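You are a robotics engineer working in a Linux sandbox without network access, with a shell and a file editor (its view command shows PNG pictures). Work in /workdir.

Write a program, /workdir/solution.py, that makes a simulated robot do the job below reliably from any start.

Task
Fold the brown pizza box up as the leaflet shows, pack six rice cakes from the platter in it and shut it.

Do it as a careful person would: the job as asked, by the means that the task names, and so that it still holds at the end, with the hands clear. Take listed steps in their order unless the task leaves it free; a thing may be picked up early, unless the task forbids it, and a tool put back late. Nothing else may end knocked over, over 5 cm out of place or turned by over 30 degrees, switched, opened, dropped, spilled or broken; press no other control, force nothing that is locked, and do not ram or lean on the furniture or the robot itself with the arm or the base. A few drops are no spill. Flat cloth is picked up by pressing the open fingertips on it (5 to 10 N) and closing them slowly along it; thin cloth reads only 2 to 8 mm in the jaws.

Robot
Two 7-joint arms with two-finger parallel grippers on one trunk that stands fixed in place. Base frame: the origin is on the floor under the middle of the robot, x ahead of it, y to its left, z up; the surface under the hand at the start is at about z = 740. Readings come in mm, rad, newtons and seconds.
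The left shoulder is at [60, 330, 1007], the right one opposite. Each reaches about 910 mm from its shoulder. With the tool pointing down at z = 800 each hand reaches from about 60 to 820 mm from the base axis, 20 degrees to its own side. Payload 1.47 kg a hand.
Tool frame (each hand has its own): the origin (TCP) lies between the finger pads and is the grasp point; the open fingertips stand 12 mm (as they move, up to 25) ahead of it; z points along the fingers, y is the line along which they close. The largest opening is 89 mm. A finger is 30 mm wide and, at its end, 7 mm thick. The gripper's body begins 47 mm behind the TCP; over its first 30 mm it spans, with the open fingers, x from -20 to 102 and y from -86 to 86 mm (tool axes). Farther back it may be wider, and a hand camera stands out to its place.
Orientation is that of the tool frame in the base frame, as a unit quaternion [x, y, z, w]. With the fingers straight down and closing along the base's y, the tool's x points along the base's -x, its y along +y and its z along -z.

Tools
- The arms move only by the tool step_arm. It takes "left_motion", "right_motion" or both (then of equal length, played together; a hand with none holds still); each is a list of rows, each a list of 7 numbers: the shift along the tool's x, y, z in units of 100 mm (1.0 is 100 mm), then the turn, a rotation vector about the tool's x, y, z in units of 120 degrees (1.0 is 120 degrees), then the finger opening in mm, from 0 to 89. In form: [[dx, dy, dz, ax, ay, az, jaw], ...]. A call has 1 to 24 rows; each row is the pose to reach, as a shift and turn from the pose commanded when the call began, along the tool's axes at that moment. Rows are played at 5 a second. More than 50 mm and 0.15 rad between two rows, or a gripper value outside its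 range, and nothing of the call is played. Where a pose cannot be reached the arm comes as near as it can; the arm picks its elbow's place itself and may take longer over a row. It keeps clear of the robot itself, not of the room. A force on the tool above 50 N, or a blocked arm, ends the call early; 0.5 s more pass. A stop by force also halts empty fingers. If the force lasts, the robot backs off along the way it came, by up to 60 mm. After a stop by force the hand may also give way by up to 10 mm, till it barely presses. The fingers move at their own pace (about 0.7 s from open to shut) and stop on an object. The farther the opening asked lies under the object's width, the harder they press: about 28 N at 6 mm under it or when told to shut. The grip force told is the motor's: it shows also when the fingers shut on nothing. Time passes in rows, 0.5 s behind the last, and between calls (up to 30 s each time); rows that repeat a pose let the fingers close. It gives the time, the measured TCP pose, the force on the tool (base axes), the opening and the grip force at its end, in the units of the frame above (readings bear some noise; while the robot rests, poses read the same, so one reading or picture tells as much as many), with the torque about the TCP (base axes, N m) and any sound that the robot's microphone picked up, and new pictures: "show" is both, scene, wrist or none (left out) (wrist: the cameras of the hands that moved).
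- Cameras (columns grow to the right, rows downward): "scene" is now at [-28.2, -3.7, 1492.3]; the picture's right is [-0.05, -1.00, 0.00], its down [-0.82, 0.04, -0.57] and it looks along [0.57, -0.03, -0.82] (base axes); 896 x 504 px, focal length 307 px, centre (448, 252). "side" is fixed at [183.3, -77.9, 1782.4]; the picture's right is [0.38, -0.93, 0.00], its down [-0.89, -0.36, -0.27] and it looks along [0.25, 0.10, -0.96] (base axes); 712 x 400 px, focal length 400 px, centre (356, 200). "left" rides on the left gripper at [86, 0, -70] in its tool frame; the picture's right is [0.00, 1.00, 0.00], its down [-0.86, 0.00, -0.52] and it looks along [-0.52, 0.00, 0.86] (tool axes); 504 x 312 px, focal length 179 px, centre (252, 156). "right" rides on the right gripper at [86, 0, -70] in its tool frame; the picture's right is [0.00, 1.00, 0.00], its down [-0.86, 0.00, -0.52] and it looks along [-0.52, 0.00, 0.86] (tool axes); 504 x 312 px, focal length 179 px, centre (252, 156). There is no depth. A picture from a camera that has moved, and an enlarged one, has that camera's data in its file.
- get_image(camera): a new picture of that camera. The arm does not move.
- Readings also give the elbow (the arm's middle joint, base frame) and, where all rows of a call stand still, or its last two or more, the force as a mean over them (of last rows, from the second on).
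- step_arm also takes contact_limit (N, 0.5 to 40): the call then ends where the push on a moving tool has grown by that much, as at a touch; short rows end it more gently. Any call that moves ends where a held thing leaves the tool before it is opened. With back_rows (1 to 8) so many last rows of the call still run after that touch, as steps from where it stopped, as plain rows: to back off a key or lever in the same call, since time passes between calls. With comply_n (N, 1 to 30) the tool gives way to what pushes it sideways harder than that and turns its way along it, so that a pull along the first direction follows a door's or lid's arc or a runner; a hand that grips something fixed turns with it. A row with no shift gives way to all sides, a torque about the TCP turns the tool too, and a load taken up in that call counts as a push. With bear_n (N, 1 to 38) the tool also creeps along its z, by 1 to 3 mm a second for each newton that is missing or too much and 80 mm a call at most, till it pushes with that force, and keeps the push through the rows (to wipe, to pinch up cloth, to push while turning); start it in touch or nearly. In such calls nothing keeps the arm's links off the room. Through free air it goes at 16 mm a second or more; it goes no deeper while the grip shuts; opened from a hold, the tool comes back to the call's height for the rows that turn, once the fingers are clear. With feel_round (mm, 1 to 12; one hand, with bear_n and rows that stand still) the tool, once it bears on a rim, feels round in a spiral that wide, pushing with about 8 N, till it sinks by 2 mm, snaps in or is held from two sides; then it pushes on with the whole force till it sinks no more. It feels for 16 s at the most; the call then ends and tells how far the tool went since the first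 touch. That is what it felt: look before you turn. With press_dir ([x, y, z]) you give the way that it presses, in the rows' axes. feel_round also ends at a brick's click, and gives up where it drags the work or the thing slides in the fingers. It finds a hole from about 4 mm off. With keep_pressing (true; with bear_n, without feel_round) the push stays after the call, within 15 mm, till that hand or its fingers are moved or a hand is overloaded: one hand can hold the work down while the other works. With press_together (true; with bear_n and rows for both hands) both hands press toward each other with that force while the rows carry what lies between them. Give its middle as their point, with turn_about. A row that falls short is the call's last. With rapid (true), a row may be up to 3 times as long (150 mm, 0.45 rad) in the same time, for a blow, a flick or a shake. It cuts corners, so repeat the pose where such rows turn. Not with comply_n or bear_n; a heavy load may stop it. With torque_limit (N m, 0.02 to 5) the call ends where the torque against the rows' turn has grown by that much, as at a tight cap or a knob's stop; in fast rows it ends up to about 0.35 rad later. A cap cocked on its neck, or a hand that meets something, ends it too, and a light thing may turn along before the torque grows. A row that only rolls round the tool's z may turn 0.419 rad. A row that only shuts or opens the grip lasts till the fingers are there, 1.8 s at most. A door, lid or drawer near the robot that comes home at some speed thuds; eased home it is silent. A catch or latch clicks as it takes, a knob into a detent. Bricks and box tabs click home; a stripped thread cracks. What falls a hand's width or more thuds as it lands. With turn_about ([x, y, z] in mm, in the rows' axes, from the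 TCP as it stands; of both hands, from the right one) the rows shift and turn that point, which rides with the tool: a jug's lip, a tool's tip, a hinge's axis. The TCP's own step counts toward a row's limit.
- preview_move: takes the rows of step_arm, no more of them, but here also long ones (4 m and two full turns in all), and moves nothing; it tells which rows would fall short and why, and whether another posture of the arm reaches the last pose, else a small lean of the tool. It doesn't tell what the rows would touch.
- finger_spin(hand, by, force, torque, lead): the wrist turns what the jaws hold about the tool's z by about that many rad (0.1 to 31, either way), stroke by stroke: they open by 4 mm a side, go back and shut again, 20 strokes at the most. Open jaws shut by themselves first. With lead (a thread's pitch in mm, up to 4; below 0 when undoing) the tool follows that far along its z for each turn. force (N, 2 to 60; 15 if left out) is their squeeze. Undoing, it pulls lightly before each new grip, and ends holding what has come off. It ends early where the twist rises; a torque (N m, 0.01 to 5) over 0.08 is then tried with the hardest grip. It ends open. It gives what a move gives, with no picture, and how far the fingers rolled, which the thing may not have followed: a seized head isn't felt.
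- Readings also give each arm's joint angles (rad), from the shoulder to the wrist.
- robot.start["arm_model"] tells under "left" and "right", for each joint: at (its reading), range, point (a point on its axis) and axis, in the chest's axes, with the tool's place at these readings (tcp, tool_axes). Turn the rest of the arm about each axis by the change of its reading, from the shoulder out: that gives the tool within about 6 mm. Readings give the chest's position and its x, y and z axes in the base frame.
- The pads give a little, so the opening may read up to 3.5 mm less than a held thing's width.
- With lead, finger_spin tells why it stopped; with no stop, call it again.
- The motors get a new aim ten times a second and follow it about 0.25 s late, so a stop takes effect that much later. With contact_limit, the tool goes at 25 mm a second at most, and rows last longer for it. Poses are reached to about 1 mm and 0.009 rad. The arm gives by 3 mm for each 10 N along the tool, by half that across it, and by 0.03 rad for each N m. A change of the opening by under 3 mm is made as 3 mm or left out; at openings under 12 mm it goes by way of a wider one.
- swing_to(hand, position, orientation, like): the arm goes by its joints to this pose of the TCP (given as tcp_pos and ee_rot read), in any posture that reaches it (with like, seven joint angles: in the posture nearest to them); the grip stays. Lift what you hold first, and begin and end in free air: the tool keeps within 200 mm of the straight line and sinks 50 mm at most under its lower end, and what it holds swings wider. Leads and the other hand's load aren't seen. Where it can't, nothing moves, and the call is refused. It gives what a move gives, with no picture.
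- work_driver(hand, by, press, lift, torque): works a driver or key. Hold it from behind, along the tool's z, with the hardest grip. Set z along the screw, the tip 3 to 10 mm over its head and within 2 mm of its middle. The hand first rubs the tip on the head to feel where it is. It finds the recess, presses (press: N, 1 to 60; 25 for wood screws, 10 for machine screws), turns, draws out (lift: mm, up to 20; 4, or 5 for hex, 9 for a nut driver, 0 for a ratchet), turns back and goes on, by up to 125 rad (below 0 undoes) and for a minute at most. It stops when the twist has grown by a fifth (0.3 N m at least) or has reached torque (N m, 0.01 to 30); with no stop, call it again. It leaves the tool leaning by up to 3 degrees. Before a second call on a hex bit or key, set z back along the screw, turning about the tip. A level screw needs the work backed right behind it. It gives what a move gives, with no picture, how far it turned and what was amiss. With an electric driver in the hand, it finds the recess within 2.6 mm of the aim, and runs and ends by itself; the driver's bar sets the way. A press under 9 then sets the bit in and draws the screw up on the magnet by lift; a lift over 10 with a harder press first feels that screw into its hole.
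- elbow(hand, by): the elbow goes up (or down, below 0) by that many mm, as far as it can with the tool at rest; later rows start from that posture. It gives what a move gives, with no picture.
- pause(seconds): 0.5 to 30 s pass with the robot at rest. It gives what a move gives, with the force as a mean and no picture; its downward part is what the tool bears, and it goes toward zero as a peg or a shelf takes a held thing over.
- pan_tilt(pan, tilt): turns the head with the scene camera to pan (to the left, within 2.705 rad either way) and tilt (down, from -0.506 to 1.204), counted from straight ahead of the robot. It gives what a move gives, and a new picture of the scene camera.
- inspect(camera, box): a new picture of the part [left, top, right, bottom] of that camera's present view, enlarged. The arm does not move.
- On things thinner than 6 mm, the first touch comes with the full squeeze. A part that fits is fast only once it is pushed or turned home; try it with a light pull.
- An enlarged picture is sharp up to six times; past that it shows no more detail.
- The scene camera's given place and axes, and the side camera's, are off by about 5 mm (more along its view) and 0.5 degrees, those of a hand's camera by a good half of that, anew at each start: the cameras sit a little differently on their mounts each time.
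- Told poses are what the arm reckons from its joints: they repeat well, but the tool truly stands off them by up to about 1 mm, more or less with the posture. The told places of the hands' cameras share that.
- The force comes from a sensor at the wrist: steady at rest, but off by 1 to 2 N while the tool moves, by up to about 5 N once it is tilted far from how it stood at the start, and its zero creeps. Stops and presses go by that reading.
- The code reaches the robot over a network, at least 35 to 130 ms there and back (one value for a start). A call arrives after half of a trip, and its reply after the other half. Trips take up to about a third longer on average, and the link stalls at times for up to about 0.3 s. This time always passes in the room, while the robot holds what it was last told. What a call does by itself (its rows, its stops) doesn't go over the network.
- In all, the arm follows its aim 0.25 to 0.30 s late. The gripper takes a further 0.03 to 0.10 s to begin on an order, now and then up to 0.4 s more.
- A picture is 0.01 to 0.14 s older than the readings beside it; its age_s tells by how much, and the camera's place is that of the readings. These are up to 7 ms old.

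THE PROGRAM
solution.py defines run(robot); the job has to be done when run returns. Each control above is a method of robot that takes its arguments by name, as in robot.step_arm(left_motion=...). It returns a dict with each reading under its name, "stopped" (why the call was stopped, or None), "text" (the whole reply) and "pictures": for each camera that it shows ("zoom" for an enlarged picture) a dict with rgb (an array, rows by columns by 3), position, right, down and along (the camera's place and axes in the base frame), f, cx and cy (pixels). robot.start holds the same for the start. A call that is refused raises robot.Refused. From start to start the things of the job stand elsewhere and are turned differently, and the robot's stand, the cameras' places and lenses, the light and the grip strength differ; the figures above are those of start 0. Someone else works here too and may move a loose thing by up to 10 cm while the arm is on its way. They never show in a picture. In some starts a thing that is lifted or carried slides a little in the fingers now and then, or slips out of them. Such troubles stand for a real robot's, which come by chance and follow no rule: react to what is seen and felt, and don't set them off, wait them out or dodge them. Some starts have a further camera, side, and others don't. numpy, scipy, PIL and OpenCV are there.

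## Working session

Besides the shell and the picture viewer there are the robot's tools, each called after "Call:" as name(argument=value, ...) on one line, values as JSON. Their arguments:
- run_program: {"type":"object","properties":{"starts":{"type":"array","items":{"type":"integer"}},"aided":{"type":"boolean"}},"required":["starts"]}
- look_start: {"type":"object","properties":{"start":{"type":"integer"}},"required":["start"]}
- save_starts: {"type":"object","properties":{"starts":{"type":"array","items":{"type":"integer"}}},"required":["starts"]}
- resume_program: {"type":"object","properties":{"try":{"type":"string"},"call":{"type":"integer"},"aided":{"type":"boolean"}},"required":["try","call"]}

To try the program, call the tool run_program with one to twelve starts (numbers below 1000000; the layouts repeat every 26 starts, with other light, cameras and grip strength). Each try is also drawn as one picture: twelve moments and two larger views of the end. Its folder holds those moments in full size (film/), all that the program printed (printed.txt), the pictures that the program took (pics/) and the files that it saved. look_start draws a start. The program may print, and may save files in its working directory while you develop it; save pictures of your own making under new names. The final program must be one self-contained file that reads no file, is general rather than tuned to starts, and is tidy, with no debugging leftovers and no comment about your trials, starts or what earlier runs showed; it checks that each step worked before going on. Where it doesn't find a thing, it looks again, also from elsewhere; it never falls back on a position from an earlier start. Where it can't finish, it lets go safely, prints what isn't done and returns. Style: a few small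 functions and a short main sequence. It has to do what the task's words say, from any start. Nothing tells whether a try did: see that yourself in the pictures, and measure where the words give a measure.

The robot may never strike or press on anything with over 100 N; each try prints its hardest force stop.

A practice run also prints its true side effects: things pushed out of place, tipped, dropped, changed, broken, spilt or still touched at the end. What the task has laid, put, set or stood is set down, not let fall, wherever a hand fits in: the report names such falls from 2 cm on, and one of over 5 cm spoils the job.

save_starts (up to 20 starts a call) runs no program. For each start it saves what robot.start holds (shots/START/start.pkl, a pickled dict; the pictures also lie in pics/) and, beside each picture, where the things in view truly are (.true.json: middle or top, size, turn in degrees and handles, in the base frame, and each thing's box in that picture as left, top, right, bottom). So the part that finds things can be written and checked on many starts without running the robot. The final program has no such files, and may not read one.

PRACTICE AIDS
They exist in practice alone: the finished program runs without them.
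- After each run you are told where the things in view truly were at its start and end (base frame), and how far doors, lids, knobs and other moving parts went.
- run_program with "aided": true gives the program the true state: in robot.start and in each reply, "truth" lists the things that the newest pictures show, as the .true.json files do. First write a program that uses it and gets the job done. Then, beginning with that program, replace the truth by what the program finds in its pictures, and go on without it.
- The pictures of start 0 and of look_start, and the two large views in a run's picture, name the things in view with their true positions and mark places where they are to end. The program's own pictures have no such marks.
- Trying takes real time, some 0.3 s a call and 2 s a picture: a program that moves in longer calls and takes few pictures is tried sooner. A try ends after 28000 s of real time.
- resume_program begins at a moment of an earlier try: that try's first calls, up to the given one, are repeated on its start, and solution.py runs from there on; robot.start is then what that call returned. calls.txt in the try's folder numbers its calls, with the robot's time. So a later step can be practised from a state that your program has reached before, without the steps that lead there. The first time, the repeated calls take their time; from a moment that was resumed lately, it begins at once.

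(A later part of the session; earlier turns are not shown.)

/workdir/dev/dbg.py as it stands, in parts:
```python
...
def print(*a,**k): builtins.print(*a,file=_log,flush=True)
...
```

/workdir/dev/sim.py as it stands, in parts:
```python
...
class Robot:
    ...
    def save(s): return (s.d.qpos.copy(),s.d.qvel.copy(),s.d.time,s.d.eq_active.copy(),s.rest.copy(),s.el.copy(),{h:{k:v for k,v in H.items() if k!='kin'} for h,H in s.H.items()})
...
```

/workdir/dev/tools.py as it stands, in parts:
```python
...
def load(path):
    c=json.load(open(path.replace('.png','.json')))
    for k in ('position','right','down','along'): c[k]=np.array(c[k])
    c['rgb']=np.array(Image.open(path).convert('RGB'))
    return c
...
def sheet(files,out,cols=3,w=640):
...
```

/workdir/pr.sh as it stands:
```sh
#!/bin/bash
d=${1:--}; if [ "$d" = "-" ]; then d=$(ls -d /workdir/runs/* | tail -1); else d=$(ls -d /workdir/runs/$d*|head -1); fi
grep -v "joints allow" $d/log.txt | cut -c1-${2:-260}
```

```bash
cd /workdir; for s in 0 2 3 4 5 7 11 16 17; do echo "## $s"; ./pr.sh 023_start$s 140 | sed -e 's/ [nf][SFB]E*=[0-9-]*//g' | grep -E "^   (ridge|let go|more)|== [1789] |SOUND|SHORT" | awk '!/more/ || (++n==1 || n==5)' | awk '{print} /== 9/{exit}'; done
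```

```text
## 0
   == 1 pull t=16.8: x=351 y=116 yaw=0.0
   == 7 raise_front t=143.7: x=360 y=115 yaw=3.0 FW=43
   == 8 crease_front t=155.1: x=360 y=115 yaw=3.0 WT=47 FW=36
   ridge t=163.0: x=360 y=115 yaw=3.0 WT=98 IW=2 FW=80
   let go t=165.4: x=360 y=115 yaw=3.0 WT=98 FW=80
   more t=174.0: x=355 y=107 yaw=6.0 WT=97 IW=62 FW=89
   more t=178.6: x=352 y=100 yaw=10.0 WT=96 IW=63 FW=89
   == 9 roll_front t=185.6: x=352 y=101 yaw=10.0 IW=35 WT=57 FW=50
## 2
   == 1 pull t=15.6: x=500 y=117 yaw=0.0
   == 7 raise_front t=151.0: x=507 y=118 yaw=3.0 FW=44
   == 8 crease_front t=162.8: x=507 y=117 yaw=3.0 WT=46 FW=35
   ridge t=170.8: x=507 y=117 yaw=3.0 WT=96 IW=3 FW=82
   let go t=174.0: x=507 y=117 yaw=3.0 WT=97 IW=2 FW=82
   more t=182.7: x=507 y=112 yaw=4.0 WT=97 IW=63 FW=89
   more t=187.3: x=505 y=105 yaw=7.0 WT=96 IW=63 FW=89
   == 9 roll_front t=194.2: x=497 y=119 yaw=7.0 IW=35 WT=57 FW=51
## 3
   == 1 pull t=15.6: x=449 y=116 yaw=0.0
   == 7 raise_front t=155.9: x=457 y=114 yaw=3.0 FW=44
   == 8 crease_front t=169.8: x=456 y=114 yaw=3.0 WT=46 FW=36
   ridge t=178.5: x=456 y=114 yaw=3.0 WT=97 IW=4 FW=80
   let go t=181.1: x=456 y=114 yaw=3.0 WT=97 IW=4 FW=80
   more t=190.8: x=456 y=74 yaw=4.0 IW=43 WT=79 FW=83
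   more t=196.4: x=456 y=73 yaw=4.0 IW=43 WT=78 FW=83
   == 9 roll_front t=202.9: x=456 y=72 yaw=4.0 IW=29 WT=56 FW=48
## 4
   == 1 pull t=14.7: x=485 y=97 yaw=10.0
   == 7 raise_front t=145.6: x=458 y=99 yaw=4.0 FW=44
   == 8 crease_front t=156.7: x=458 y=99 yaw=4.0 WT=48 FW=34
   ridge t=165.5: x=458 y=99 yaw=4.0 WT=97 IW=4 FW=81
   let go t=167.8: x=458 y=99 yaw=4.0 WT=97 IW=4 FW=81
   more t=177.2: x=458 y=64 yaw=5.0 IW=41 WT=84 FW=85
   more t=181.9: x=458 y=58 yaw=6.0 IW=41 WT=81 FW=84
   == 9 roll_front t=188.7: x=458 y=57 yaw=6.0 IW=29 WT=56 FW=48
## 5
   == 1 pull t=16.0: x=448 y=118 yaw=0.0
   == 7 raise_front t=156.1: x=452 y=117 yaw=2.0 FW=44
   == 8 crease_front t=168.1: x=452 y=117 yaw=3.0 WT=47 FW=35
   ridge t=177.0: x=452 y=117 yaw=3.0 WT=97 IW=2 FW=82
   let go t=179.6: x=452 y=117 yaw=3.0 WT=98 IW=2 FW=82
   more t=189.6: x=450 y=109 yaw=6.0 WT=97 IW=62 FW=89
   more t=195.3: x=446 y=100 yaw=10.0 WT=96 IW=63 FW=89
   == 9 roll_front t=202.1: x=447 y=88 yaw=10.0 IW=36 WT=57 FW=50
## 7
   == 1 pull t=15.6: x=349 y=116 yaw=0.0
   == 7 raise_front t=147.2: x=354 y=115 yaw=2.0 FW=44
   == 8 crease_front t=158.9: x=354 y=115 yaw=2.0 WT=48 FW=36
   ridge t=167.5: x=354 y=115 yaw=2.0 WT=98 IW=4 FW=79
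   let go t=170.8: x=354 y=115 yaw=2.0 WT=98 IW=3 FW=79
   more t=180.3: x=354 y=82 yaw=3.0 IW=48 WT=86 FW=87
   more t=186.6: x=353 y=69 yaw=3.0 IW=49 WT=84 FW=86
   == 9 roll_front t=193.0: x=353 y=68 yaw=3.0 IW=32 WT=57 FW=49
## 11
   == 1 pull t=15.3: x=349 y=65 yaw=0.0
   == 7 raise_front t=144.2: x=355 y=65 yaw=3.0 FW=43
SHORT/STOP ['right'] None [array([ 1.1, -5. ,  0.9])] 
   == 8 crease_front t=154.7: x=354 y=64 yaw=3.0 WT=44 FW=35
   ridge t=162.4: x=354 y=64 yaw=3.0 WT=98 IW=3 FW=79
   let go t=164.7: x=354 y=64 yaw=3.0 WT=98 IW=3 FW=79
   more t=173.0: x=352 y=58 yaw=5.0 WT=96 IW=63 FW=89
   more t=177.4: x=350 y=53 yaw=7.0 WT=96 IW=64 FW=89
   == 9 roll_front t=184.2: x=347 y=57 yaw=7.0 IW=35 WT=56 FW=51
## 16
   == 1 pull t=17.4: x=350 y=16 yaw=0.0
   == 7 raise_front t=151.9: x=354 y=16 yaw=3.0 FW=44
SHORT/STOP ['right'] stopped in row 5 (right hand): the held thing left the tool; the commanded pose is now the measured one [array([ -0.8, 
   == 8 crease_front t=165.2: x=354 y=16 yaw=3.0 WT=47 FW=38
   ridge t=173.4: x=354 y=16 yaw=3.0 WT=98 IW=3 FW=79
SHORT/STOP ['left'] None [array([ 3.5, -0.5,  8.4])] 
   let go t=175.9: x=354 y=16 yaw=3.0 WT=98 IW=3 FW=79
   more t=185.2: x=354 y=-17 yaw=4.0 IW=50 WT=84 FW=86
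   more t=190.1: x=354 y=-30 yaw=4.0 IW=52 WT=82 FW=86
   == 9 roll_front t=196.4: x=354 y=-30 yaw=4.0 IW=35 WT=57 FW=49
## 17
   == 1 pull t=14.9: x=399 y=65 yaw=0.0
   == 7 raise_front t=149.7: x=409 y=71 yaw=8.0
```

```bash
cd /workdir; cat > dev/looks.py <<'E'
import json,glob,os,numpy as np
from tools import *
def looks(run):
    d=glob.glob(f'/workdir/runs/{run}')[0]; L=[json.loads(l) for l in open(d+'/looks.jsonl')]
    fs=sorted(f for f in glob.glob(d+'/pics/*.png') if not os.path.basename(f).startswith('000')); J=[(f,json.load(open(f[:-3]+'json'))) for f in fs]; i=0
    for l in L:
        for s in l['shots']:
            while not (J[i][0].endswith(s['cam']+'.png') and np.allclose(J[i][1]['position'],s['position'],atol=.2)): i+=1
            s['file']=J[i][0]; i+=1
    return L
E
cd dev; python3 - <<'E'
from looks import *
L=looks('023_start1')
fs=[s['file'] for l in L if l['tag'] in('let go','tuck','more') for s in l['shots'] if s['cam']!='scene']
print(len(fs)); fs=fs[:8]+fs[-2:]+[s['file'] for l in L if l['tag'].startswith('== 9') for s in l['shots'] if s['cam']!='scene']
sheet(fs,'/workdir/my/s.png',4,504)
for l in L:
    if l['tag']=='more':
        for t in l['shots'][0]['truth']:
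            if 'wall' in t['name']: print({k:v for k,v in t.items() if k!='box'})
        break
E
```

```text
26
{'name': 'brown pizza box wall top', 'centre': [457.0, 6.0, 791.0], 'moves': 'turns', 'axis': [-1.0, -0.1, 0.0], 'pivot': [458.0, 3.0, 791.0], 'now': 96.9, 'shut_open': [90.0, 0.0]}
{'name': 'brown pizza box inner wall', 'centre': [456.0, 18.0, 768.0], 'handles': [[455.0, 25.0, 752.0]], 'moves': 'turns', 'axis': [-1.0, -0.1, 0.0], 'pivot': [457.0, 9.0, 791.0], 'now': 62.4, 'shut_open': [90.0, 0.0]}
{'name': 'brown pizza box front wall', 'centre': [458.0, 3.0, 767.0], 'moves': 'turns', 'axis': [-1.0, -0.1, 0.0], 'pivot': [458.0, 4.0, 741.0], 'now': 88.8, 'shut_open': [90.0, 0.0]}
```

View /workdir/my/s.png

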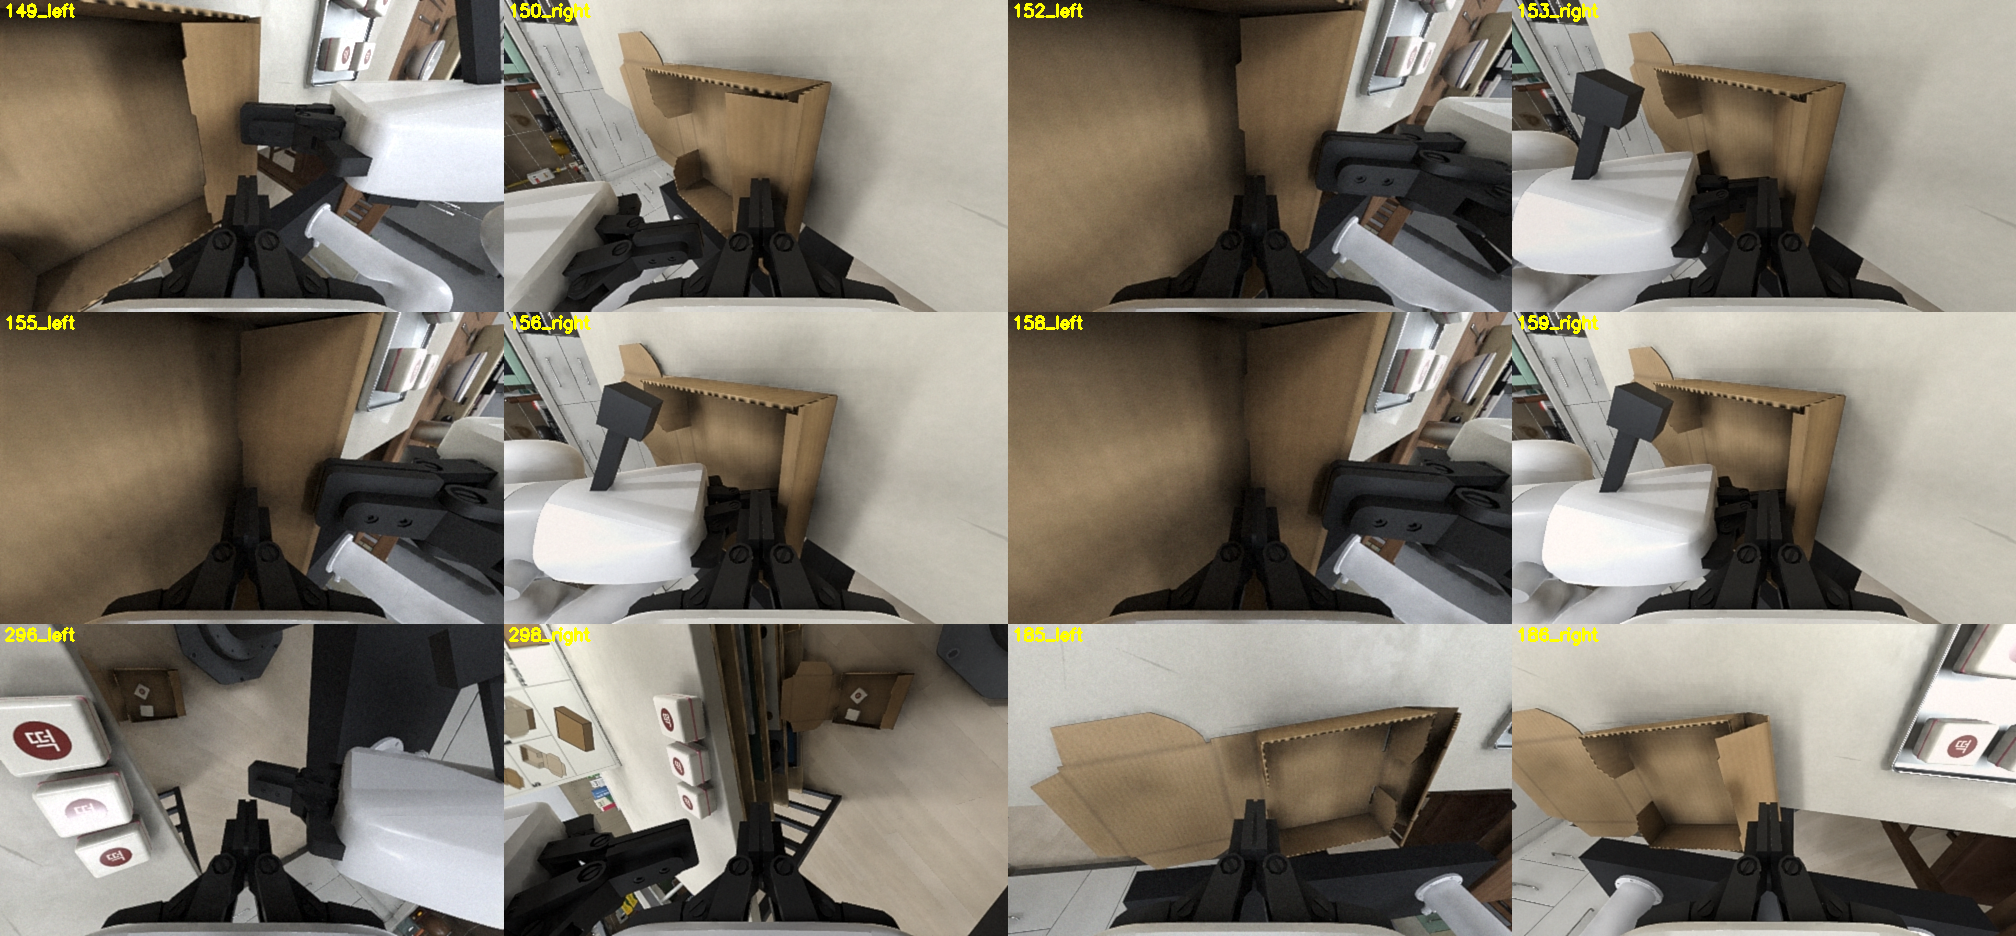

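```bash
cd /workdir/dev; python3 - <<'E'
from looks import *
from PIL import Image
L=looks('023_start1')
ims=[]
for l in L:
    if l['tag'].startswith(('== 0','== 3','== 6')):
        s=[s for s in l['shots'] if s['cam']=='right'][0]; c=load(s['file']); b=l['seen']
        ims.append(top(c,b['x']-100,b['x']+100,b['y']-215,b['y']-50,743,3.2))
fs=[s['file'] for l in L if l['tag'] in('tuck',) for s in l['shots'] if s['cam']=='left']
a=np.hstack(ims)
z=[cv2.resize(load(f)['rgb'][:200,170:370],None,fx=2.64,fy=2.64,interpolation=cv2.INTER_CUBIC) for f in (fs[0],fs[1],fs[3])]
z=np.hstack(z); z=np.clip(z.astype(float)*1.5,0,255).astype(np.uint8); w=min(a.shape[1],z.shape[1])
Image.fromarray(np.vstack([a[:,:w],z[:,:w]])).save('/workdir/my/s.png')
E
```

```text
(no output)
```

View /workdir/my/s.png

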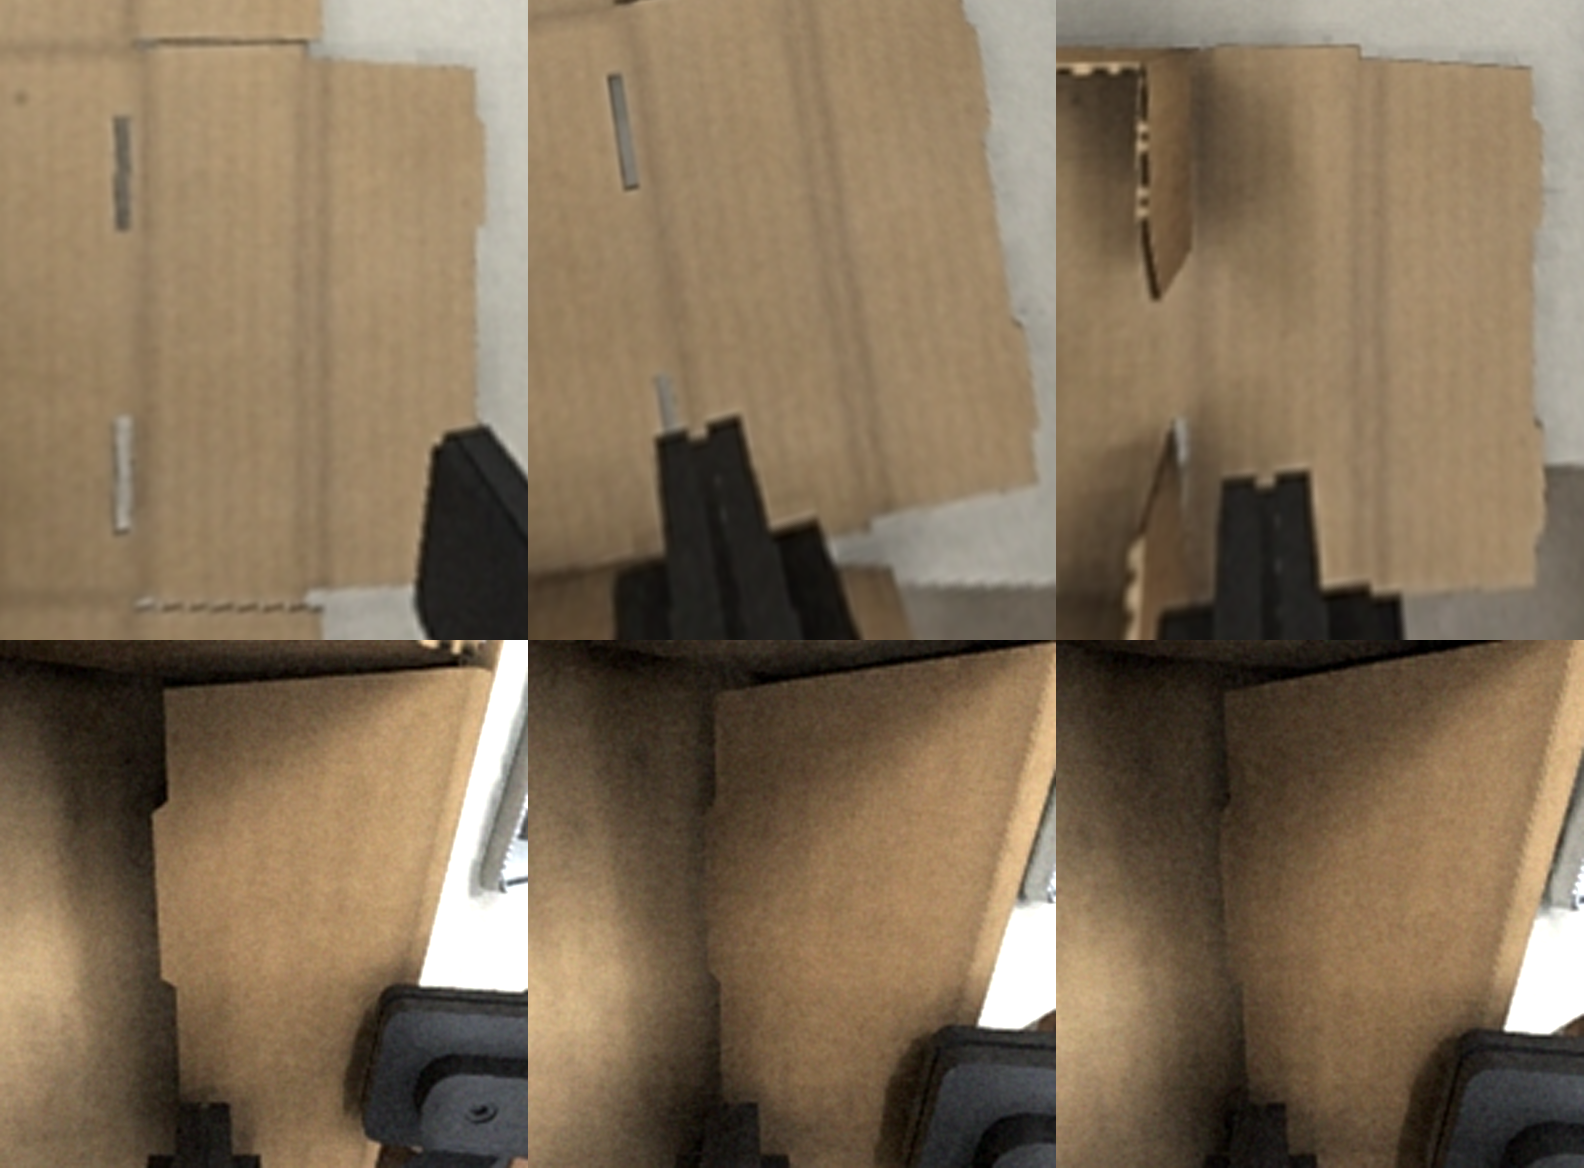

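```bash
cd /workdir; for s in 0 2 3 4 5 7 11 16; do echo "## $s"; ./pr.sh 023_start$s 175 | sed -e 's/ [nf][SFB]E*=[0-9-]*//g; s/ WT=[0-9-]*//; s/ IW=[0-9-]*//;  s/ FW=[0-9-]*//; s/stopped in row//; s/ w=0.0 g=.*//' | awk '/== 10/{p=1} p' | grep -v -E "^   cake|^press" | awk '{print} /== 14/{exit}' | cut -c1-140| head -16; done
```

```text
## 0
   == 10 place_tray t=185.6: x=352 y=101 yaw=10.0
   raised t=197.7: x=356 y=97 yaw=10.0 nW=2 BW=82
   == 11 raise_lid t=200.3: x=356 y=97 yaw=10.0 BW=26
SHORT/STOP ['left', 'right'] None [array([-57.6,  76.8,  30. ]), array([  6.1, -41. ,   0.7])] ['right hand out of reach, approached as far 
SHORT/STOP ['right'] None [array([ 13.6, -78.4,  61.9])] ['right hand out of reach, approached as far as the arm can: row 1 (row 1: joint 1 
SHORT/STOP ['right'] None [array([ 14.3, -82.3, 103.1])] ['right hand out of reach, approached as far as the arm can: row 1 (row 1: joint 1 
down r t=207.2 e=[0. 0. 0.] F=[ 0.   0.1 -0.2]
   down t=207.2: x=355 y=97 yaw=10.0 LID=2 BW=26
   held t=212.2: x=363 y=74 yaw=19.0 BW=21
max l t=212.2 e=[-0.2 -0.4  0.3] F=[ 0.4  0.1 -0.1]
   == 12 fold_far_wing t=215.3: x=363 y=74 yaw=19.0 BW=22
SHORT/STOP ['left'] None [array([11.4,  7.2, 67.3])] ["left hand out of reach, approached as far as the arm can: row 6 (row 6: the arm would
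SHORT/STOP ['left'] None [array([ 2.9, 31. , 96.4])] ["left hand out of reach, approached as far as the arm can: row 1 (row 1: the arm would
SHORT/STOP ['left'] None [array([-81.8,  27.8,  68. ])] ["left hand out of reach, approached as far as the arm can: row 1 (row 1: the arm wo
   held t=220.6: x=363 y=74 yaw=19.0 BW=22
max l t=220.6 e=[0. 0. 0.] F=[0.4 0.  0. ]
## 2
   == 10 place_tray t=194.2: x=497 y=119 yaw=7.0
   raised t=207.1: x=498 y=119 yaw=7.0 BW=85
   == 11 raise_lid t=209.7: x=498 y=119 yaw=7.0 BW=27
down r t=217.5 e=[ 1.4  1.3 12.5] F=[-2.7 -5.9 13.9]
   down t=217.5: x=487 y=115 yaw=6.0 tilt=25 fW=8 BW=22
   held t=222.5: x=473 y=102 yaw=12.0 tilt=20 fW=84 BW=19
max l t=222.5 e=[3.4 2.9 1.1] F=[ 7.3  3.  -0.6]
   == 12 fold_far_wing t=226.5: x=474 y=103 yaw=12.0 tilt=19 fW=44 BW=19
   held t=235.6: x=575 y=108 yaw=23.0 tilt=20 fW=44 BW=20
max l t=235.6 e=[-4.  -2.8 -2. ] F=[-8.5 -0.5  0.5]
SHORT/STOP ['left']  4 (right hand): the force on the tool passed its limit at 50 N (the readings are from after the stop); the commanded po
on.py", line 485, in fold_near_wing
    crease(rig, box, lambda a: wing_pose(box, -1, a), 0, 1)
    ~~~~~~^^^^^^^^^^^^^^^^^^^^^^^^^^^^^^^^^^^^^^^^^^^^^^^^^
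  File "solution.py", line 467, in crease
    rig.move(left=back + [drawn_back(shifted(back[-1], pose(70).p - back[-1].p), 50), Pose(box.at(30, 370, 130), box.tool(0, 90, 30), 0)])
## 3
   == 10 place_tray t=202.9: x=456 y=72 yaw=4.0
   raised t=215.8: x=457 y=72 yaw=4.0 BW=86
   == 11 raise_lid t=218.5: x=457 y=72 yaw=4.0 BW=28
down r t=227.2 e=[ 1.9  0.8 12.1] F=[-3.7 -6.8 14.3]
   down t=227.2: x=449 y=70 yaw=3.0 tilt=24 fW=13 BW=23
   held t=232.4: x=452 y=71 yaw=4.0 tilt=22 fW=172 BW=22
max l t=232.4 e=[3.  2.1 4.3] F=[3.9 0.8 7. ]
   == 12 fold_far_wing t=236.6: x=452 y=71 yaw=4.0 tilt=22 fW=96 BW=22
   held t=245.9: x=472 y=66 yaw=6.0 tilt=22 nW=172 fW=96 BW=22
max l t=245.9 e=[-0.4 -2.   3.2] F=[-5.2 -0.3  6.7]
   == 13 fold_near_wing t=250.2: x=472 y=66 yaw=6.0 tilt=22 nW=96 fW=96 BW=22
   held t=267.9: x=476 y=64 yaw=7.0 tilt=22 FL=172 nW=96 fW=96 BW=22
max l t=267.9 e=[0.8 1.4 2.9] F=[-0.8  2.4  7.1]
   == 14 fold_flap t=271.9: x=476 y=64 yaw=7.0 tilt=22 FL=103 nW=96 fW=96 BW=22
## 4
   == 10 place_tray t=188.7: x=458 y=57 yaw=6.0
   raised t=200.5: x=459 y=56 yaw=6.0 BW=86
   == 11 raise_lid t=203.9: x=459 y=56 yaw=6.0 BW=30
down r t=212.0 e=[ 1.7  0.6 12.9] F=[-5.5 -9.  16.1]
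   down t=212.0: x=449 y=53 yaw=4.0 tilt=25 fW=12 BW=24
   held t=217.0: x=453 y=56 yaw=5.0 tilt=23 fW=172 BW=23
max l t=217.0 e=[4.1 1.6 4.8] F=[ 4.7 -0.1  8.1]
   == 12 fold_far_wing t=220.9: x=453 y=56 yaw=5.0 tilt=23 fW=96 BW=23
   held t=229.7: x=471 y=53 yaw=7.0 tilt=23 nW=172 fW=96 BW=23
max l t=229.7 e=[-2.7 -2.3  2.9] F=[-8.9 -0.5 11.2]
   == 13 fold_near_wing t=233.8: x=471 y=53 yaw=7.0 tilt=23 nW=96 fW=96 BW=23
   held t=250.8: x=473 y=52 yaw=8.0 tilt=23 FL=172 nW=96 fW=96 BW=23
max l t=250.8 e=[1.1 1.5 3.5] F=[-1.2  2.6  7.6]
   == 14 fold_flap t=254.5: x=473 y=52 yaw=8.0 tilt=23 FL=103 nW=96 fW=96 BW=23
## 5
   == 10 place_tray t=202.1: x=447 y=88 yaw=10.0
   raised t=215.1: x=449 y=87 yaw=10.0 BW=86
   == 11 raise_lid t=217.9: x=449 y=88 yaw=10.0 BW=30
down r t=225.8 e=[ 1.7  1.  11.3] F=[-5.2 -7.  13.9]
   down t=225.8: x=435 y=82 yaw=9.0 tilt=28 fW=6 BW=24
   held t=231.2: x=349 y=48 yaw=0.0 tilt=58 fW=-2 BW=26
max l t=231.2 e=[ 8.7 11.8  6.4] F=[14.8 15.5  6.9]
   == 12 fold_far_wing t=235.4: x=345 y=54 yaw=-4.0 tilt=54 BW=27
   held t=245.7: x=345 y=55 yaw=-4.0 tilt=54 BW=27
max l t=245.7 e=[0.3 0.3 0.4] F=[-0.8  0.8  0.6]
   == 13 fold_near_wing t=250.1: x=345 y=55 yaw=-4.0 tilt=54 BW=27
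   held t=267.6: x=345 y=55 yaw=-4.0 tilt=54 BW=27
max l t=267.6 e=[ 1.2 13.5 12.8] F=[-14.9  24.8  33.1]
   == 14 fold_flap t=271.0: x=345 y=55 yaw=-4.0 tilt=54 BW=27
## 7
   == 10 place_tray t=193.0: x=353 y=68 yaw=3.0
   raised t=205.5: x=357 y=63 yaw=3.0 nW=2 BW=79
   == 11 raise_lid t=208.2: x=357 y=63 yaw=3.0 BW=28
SHORT/STOP ['left', 'right'] None [array([-4.7, 85.5, 29.9]), array([ 0.6, -6.2,  0.2])] ['right hand out of reach, approached as far as the
SHORT/STOP ['right'] None [array([  3.5, -46.1,  65.2])] ['right hand out of reach, approached as far as the arm can: row 1 (row 1: joint 1 
SHORT/STOP ['right'] None [array([  3.8, -49.8, 107. ])] ['right hand out of reach, approached as far as the arm can: row 1 (row 1: joint 1 
down r t=215.6 e=[0. 0. 0.] F=[-0.9 -0.5  0.9]
   down t=215.6: x=356 y=63 yaw=3.0 LID=5 BW=28
   held t=220.9: x=355 y=60 yaw=5.0 LID=5 BW=28
max l t=220.9 e=[ 0.4 -0.1  1.4] F=[ 1.  -0.5 -0.1]
   == 12 fold_far_wing t=224.4: x=355 y=60 yaw=5.0 LID=5 BW=28
   held t=234.6: x=357 y=57 yaw=3.0 LID=5 BW=29
max l t=234.6 e=[-0.5 -0.7  1.4] F=[ 1.  -0.6  0. ]
   == 13 fold_near_wing t=238.1: x=357 y=57 yaw=3.0 LID=5 BW=29
   held t=254.7: x=357 y=57 yaw=3.0 LID=5 BW=29
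max l t=254.7 e=[-0.5 -0.9  1.2] F=[ 0.6 -0.5 -0.1]
## 11
   == 10 place_tray t=184.2: x=347 y=57 yaw=7.0
   raised t=196.6: x=348 y=56 yaw=6.0 nW=2 BW=86
   == 11 raise_lid t=199.1: x=348 y=56 yaw=6.0 BW=28
SHORT/STOP ['right'] None [array([  5. , -39.7,  63.3])] ['right hand out of reach, approached as far as the arm can: row 1 (row 1: joint 1 
SHORT/STOP ['right'] None [array([  6.1, -42.6, 104.2])] ['right hand out of reach, approached as far as the arm can: row 1 (row 1: joint 1 
down r t=204.5 e=[0. 0. 0.] F=[-0.5  0.4  0.5]
   down t=204.5: x=348 y=55 yaw=6.0 BW=28
   held t=209.4: x=354 y=33 yaw=15.0 LID=-2 BW=22
max l t=209.4 e=[0.5 0.7 0.4] F=[-0.3 -0.1 -0.3]
   == 12 fold_far_wing t=212.5: x=354 y=33 yaw=15.0 LID=-2 BW=22
SHORT/STOP ['left'] None [array([ 7.5,  3.4, 67. ])] ["left hand out of reach, approached as far as the arm can: row 6 (row 6: the arm would
SHORT/STOP ['left'] None [array([-0.8, 27.3, 92.9])] ["left hand out of reach, approached as far as the arm can: row 1 (row 1: the arm would
SHORT/STOP ['left'] None [array([-85.3,  30.4,  63.6])] ["left hand out of reach, approached as far as the arm can: row 1 (row 1: the arm wo
   held t=217.5: x=357 y=31 yaw=17.0 LID=-2 BW=22
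max l t=217.5 e=[0. 0. 0.] F=[-0.4 -0.2 -0.2]
SHORT/STOP ['left'] None [array([-137.9,  -66.6,  -46.5])] ["left hand out of reach, approached as far as the arm can: row 1 (row 1: the arm
## 16
   == 10 place_tray t=196.4: x=354 y=-30 yaw=4.0
   raised t=207.0: x=354 y=-31 yaw=4.0 nW=2 BW=86
   == 11 raise_lid t=209.6: x=355 y=-31 yaw=3.0 BW=28 FL=-9
down r t=217.0 e=[ 0.8 -0.  11.5] F=[-1.6 -9.9 18. ]
   down t=217.0: x=345 y=-31 yaw=1.0 tilt=23 fW=22 BW=22
   held t=222.1: x=346 y=-30 yaw=1.0 tilt=22 fW=172 BW=22
max l t=222.1 e=[2.8 1.5 4.1] F=[5.  1.2 9.1]
   == 12 fold_far_wing t=225.4: x=346 y=-30 yaw=1.0 tilt=22 fW=96 BW=22
   held t=234.6: x=357 y=-32 yaw=3.0 tilt=22 nW=172 fW=96 BW=22
max l t=234.6 e=[-5.3 -3.2  3.2] F=[-9.4 -0.7 12.2]
   == 13 fold_near_wing t=238.3: x=357 y=-32 yaw=3.0 tilt=22 fW=96 nW=96 BW=22
   held t=255.5: x=358 y=-32 yaw=3.0 tilt=22 FL=172 fW=96 nW=96 BW=22
max l t=255.5 e=[-0.4  0.5  3.1] F=[-1.1  1.2  9.6]
   == 14 fold_flap t=259.3: x=358 y=-32 yaw=3.0 tilt=22 FL=103 fW=96 nW=96 BW=22
```

```bash
cd /workdir; for s in 0 3 5 7 11 16; do echo "## $s"; ./pr.sh 023_start$s 200 | grep -E "^(grip|set)" | cut -c1-130 | head -12; done;  ./pr.sh 023_start17 230 | awk '/== 4/{p=1} p' | grep -v -E "^    |File" | head -24
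```

```text
## 0
grip 43 r t=253.0 e=[-1.6 -0.5  0.9] F=[ 0.   0.2 -0.1] w=43.5 g=1.5 
set r t=257.0 e=[-0.6  1.2  6.9] F=[-1.4 -5.1 12.9] w=76.8 g=20.9 
grip 42.5 r t=263.2 e=[ 0.   0.  -0.2] F=[ 0.  -0.4 -0.5] w=43.2 g=2.4 
set r t=266.4 e=[-0.   2.4 13.2] F=[-1.6 -6.5 27.7] w=44.4 g=8.1 
grip 42 r t=272.6 e=[-0.3  0.1 -0.4] F=[ 0.2 -0.1  0.2] w=42.8 g=2.9 
set r t=276.2 e=[-0.   5.7 22.8] F=[-4.3 -6.9 37. ] w=62.4 g=25.5 
grip 41.5 r t=281.8 e=[ 0.3 -0.7  0.9] F=[ 0.4 -0.2  0.1] w=42.8 g=4.2 
set r t=285.1 e=[ 0.5  2.8 12.5] F=[-3.2 -4.6 23.4] w=44.0 g=9.9 
grip 41 r t=291.1 e=[-0.1  0.   0.7] F=[-0.4 -0.3  0.4] w=42.8 g=4.4 
set r t=294.4 e=[-0.1 -0.2  0.1] F=[-0.2 -0.3 -0.3] w=42.8 g=4.0 
grip 42 r t=300.0 e=[ 0.4 -0.5  0.8] F=[-0.2 -0.3  0.5] w=40.5 g=21.7 
set r t=303.5 e=[-0.  -0.  -0.3] F=[ 0.2 -0.1 -0.2] w=42.0 g=0.1 
## 3
grip 43 r t=280.9 e=[-0.1  0.6  1. ] F=[0.3 0.  0.2] w=43.6 g=0.7 
set r t=284.8 e=[ 4.7  2.5 22.3] F=[-5.7 -7.9 36.3] w=58.7 g=24.5 
grip 42.5 r t=293.1 e=[ 0.1 -0.6 -0.2] F=[ 0.1 -0.2 -0.8] w=42.2 g=0.9 
## 5
grip 43 r t=281.6 e=[0.3 1.  0.2] F=[-0.4  0.   0.4] w=43.6 g=0.9 
set r t=286.9 e=[0.4 0.1 0.5] F=[-0.3  0.2 -0.1] w=43.6 g=0.6 
grip 42.5 r t=294.1 e=[ 0.1 -0.3  1. ] F=[-0.4 -0.1  0.6] w=43.2 g=1.1 
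set r t=298.9 e=[0.3 0.3 0.6] F=[-0.2  0.   0. ] w=43.2 g=1.3 
grip 42 r t=305.1 e=[-0.3  0.1  0.6] F=[-0.4 -0.3  0.4] w=42.8 g=1.8 
set r t=309.4 e=[-0.1  0.1  0.5] F=[-0.2  0.2  0. ] w=42.8 g=2.3 
grip 41.5 r t=315.9 e=[-0.1  0.   0.5] F=[-0.3  0.2  0.5] w=42.8 g=2.2 
set r t=320.6 e=[0.3 0.5 0.1] F=[ 0.2  0.1 -0.2] w=42.8 g=2.3 
grip 41 r t=326.9 e=[0.7 0.  0.5] F=[-0.1  0.2  0.8] w=42.4 g=4.1 
set r t=331.0 e=[ 0.4  0.5 -0.1] F=[-0.1  0.1 -0.4] w=42.4 g=4.5 
grip 42 r t=337.4 e=[-0.1 -0.1  0.8] F=[ 0.1 -0.1  1. ] w=42.8 g=2.1 
set r t=341.9 e=[ 0.6 -0.2  0. ] F=[-0.2  0.4  0.1] w=42.8 g=2.7 
## 7
grip 43 r t=265.4 e=[-1.7  0.2  0.3] F=[ 0.2 -0.4 -0.1] w=43.6 g=0.5 
set r t=268.9 e=[-1.1  0.4 -0.5] F=[ 0.2 -0.3  0. ] w=43.6 g=1.3 
grip 42.5 r t=274.4 e=[-1.5  0.2 -0.8] F=[-0.1  0.   0.5] w=43.2 g=1.7 
## 11
grip 43 r t=242.6 e=[-3.1 -0.2 -2. ] F=[-0.2  0.2  0.5] w=43.7 g=0.8 
set r t=246.3 e=[-1.4  0.2 -0.9] F=[-0.5  0.1 -0.3] w=43.7 g=1.2 
grip 42.5 r t=252.2 e=[-2.2  1.2  2.2] F=[-2.4  0.8  9.9] w=46.8 g=11.6 
set r t=255.2 e=[-1.7  0.3 -0.8] F=[ 1.5 -0.9  1.3] w=47.1 g=10.9 
grip 42 r t=260.8 e=[ 0.  -1.4  7.9] F=[-2.1 -2.  19.4] w=48.0 g=9.7 
set r t=266.1 e=[ 0.8  0.3 -0.4] F=[-0.5 -0.1  0.7] w=41.9 g=0.2 
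grip 41.5 r t=272.8 e=[ 2.8  2.  18.4] F=[-3.8 -2.1 34.6] w=45.6 g=10.1 
set r t=276.5 e=[-1.1  0.8  2.5] F=[-1.1 -1.4  5.8] w=42.8 g=1.5 
grip 41 r t=283.7 e=[ 3.5  1.9 19.3] F=[-2.3 -0.6 31.1] w=44.0 g=7.7 
set r t=288.5 e=[-0.  -0.1 -0.7] F=[-0.5  0.   0.2] w=41.2 g=0.1 
grip 42 r t=293.9 e=[ 3.4 -1.2 18.9] F=[-3.3 -5.8 30.7] w=45.9 g=11.5 
set r t=297.9 e=[-0.3  0.6  0.8] F=[-0.3 -0.1  0.1] w=41.5 g=0.0 
## 16
grip 43 r t=268.2 e=[ 0.1 -0.2  0. ] F=[-0.1  0.2  0.1] w=43.7 g=1.1 
   == 4 fold_far_wall t=77.6: x=411 y=65 yaw=2.0 fS=86 nS=86 fFE=-12 nFE=-12 fBE=-12
pinched l t=86.6 e=[0.5 0.1 0.3] F=[-0.4 -0.3 -0.1] w=9.9 g=0.3 
   ear t=88.2: x=412 y=65 yaw=2.0 fBE=92 fS=86 nS=86 fFE=-12 nFE=-12
pinched l t=96.5 e=[0.5 0.1 0. ] F=[ 0.7 -0.3  0.1] w=9.9 g=0.7 
   ear t=98.3: x=413 y=64 yaw=2.0 nBE=95 nS=84 fS=86 fFE=-12 nFE=-12
   == 5 back_ears t=101.6: x=413 y=64 yaw=2.0 fS=86 nS=84 fFE=-12 fBE=92 nFE=-12
   shifted t=111.4: x=400 y=65 yaw=0.0 nS=86 nBE=95 fFE=-12 nFE=-12
press left [-2.2  0.8 21.3]
   held t=116.9: x=400 y=64 yaw=0.0 nBE=95 fBE=92 fS=86 nS=86 fFE=-12
pinched r t=124.6 e=[-0.4 -0.2  0. ] F=[-1.  -1.8  0. ] w=8.7 g=0.0 
   ear t=126.2: x=408 y=72 yaw=8.0 fFE=86 nBE=95 fBE=92 nS=86 fS=69
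pinched r t=133.1 e=[0.6 0.6 0.4] F=[-0.3  0.1  0.1] w=9.9 g=0.6 
   ear t=134.9: x=409 y=72 yaw=8.0 nFE=89 nBE=95 fBE=92 nS=86 fS=69
   == 6 front_ears t=138.3: x=409 y=71 yaw=8.0 nBE=95 fBE=92 nS=86 fS=69 fFE=85
   raised t=145.0: x=409 y=71 yaw=8.0 nBE=95 nFE=89 fBE=92 nS=86 fS=69
   == 7 raise_front t=149.7: x=409 y=71 yaw=8.0 nBE=95 fBE=92 nS=86 fS=69 fFE=85
   max t=157.6: x=409 y=71 yaw=8.0 nFE=89 nBE=94 fFE=85 fBE=92
max r t=157.6 e=[-0.7  0.  -0.2] F=[-0.3 -0.5 -0.3] w=8.1 g=0.0 
Traceback (most recent call last):
RuntimeError: fork missed
```

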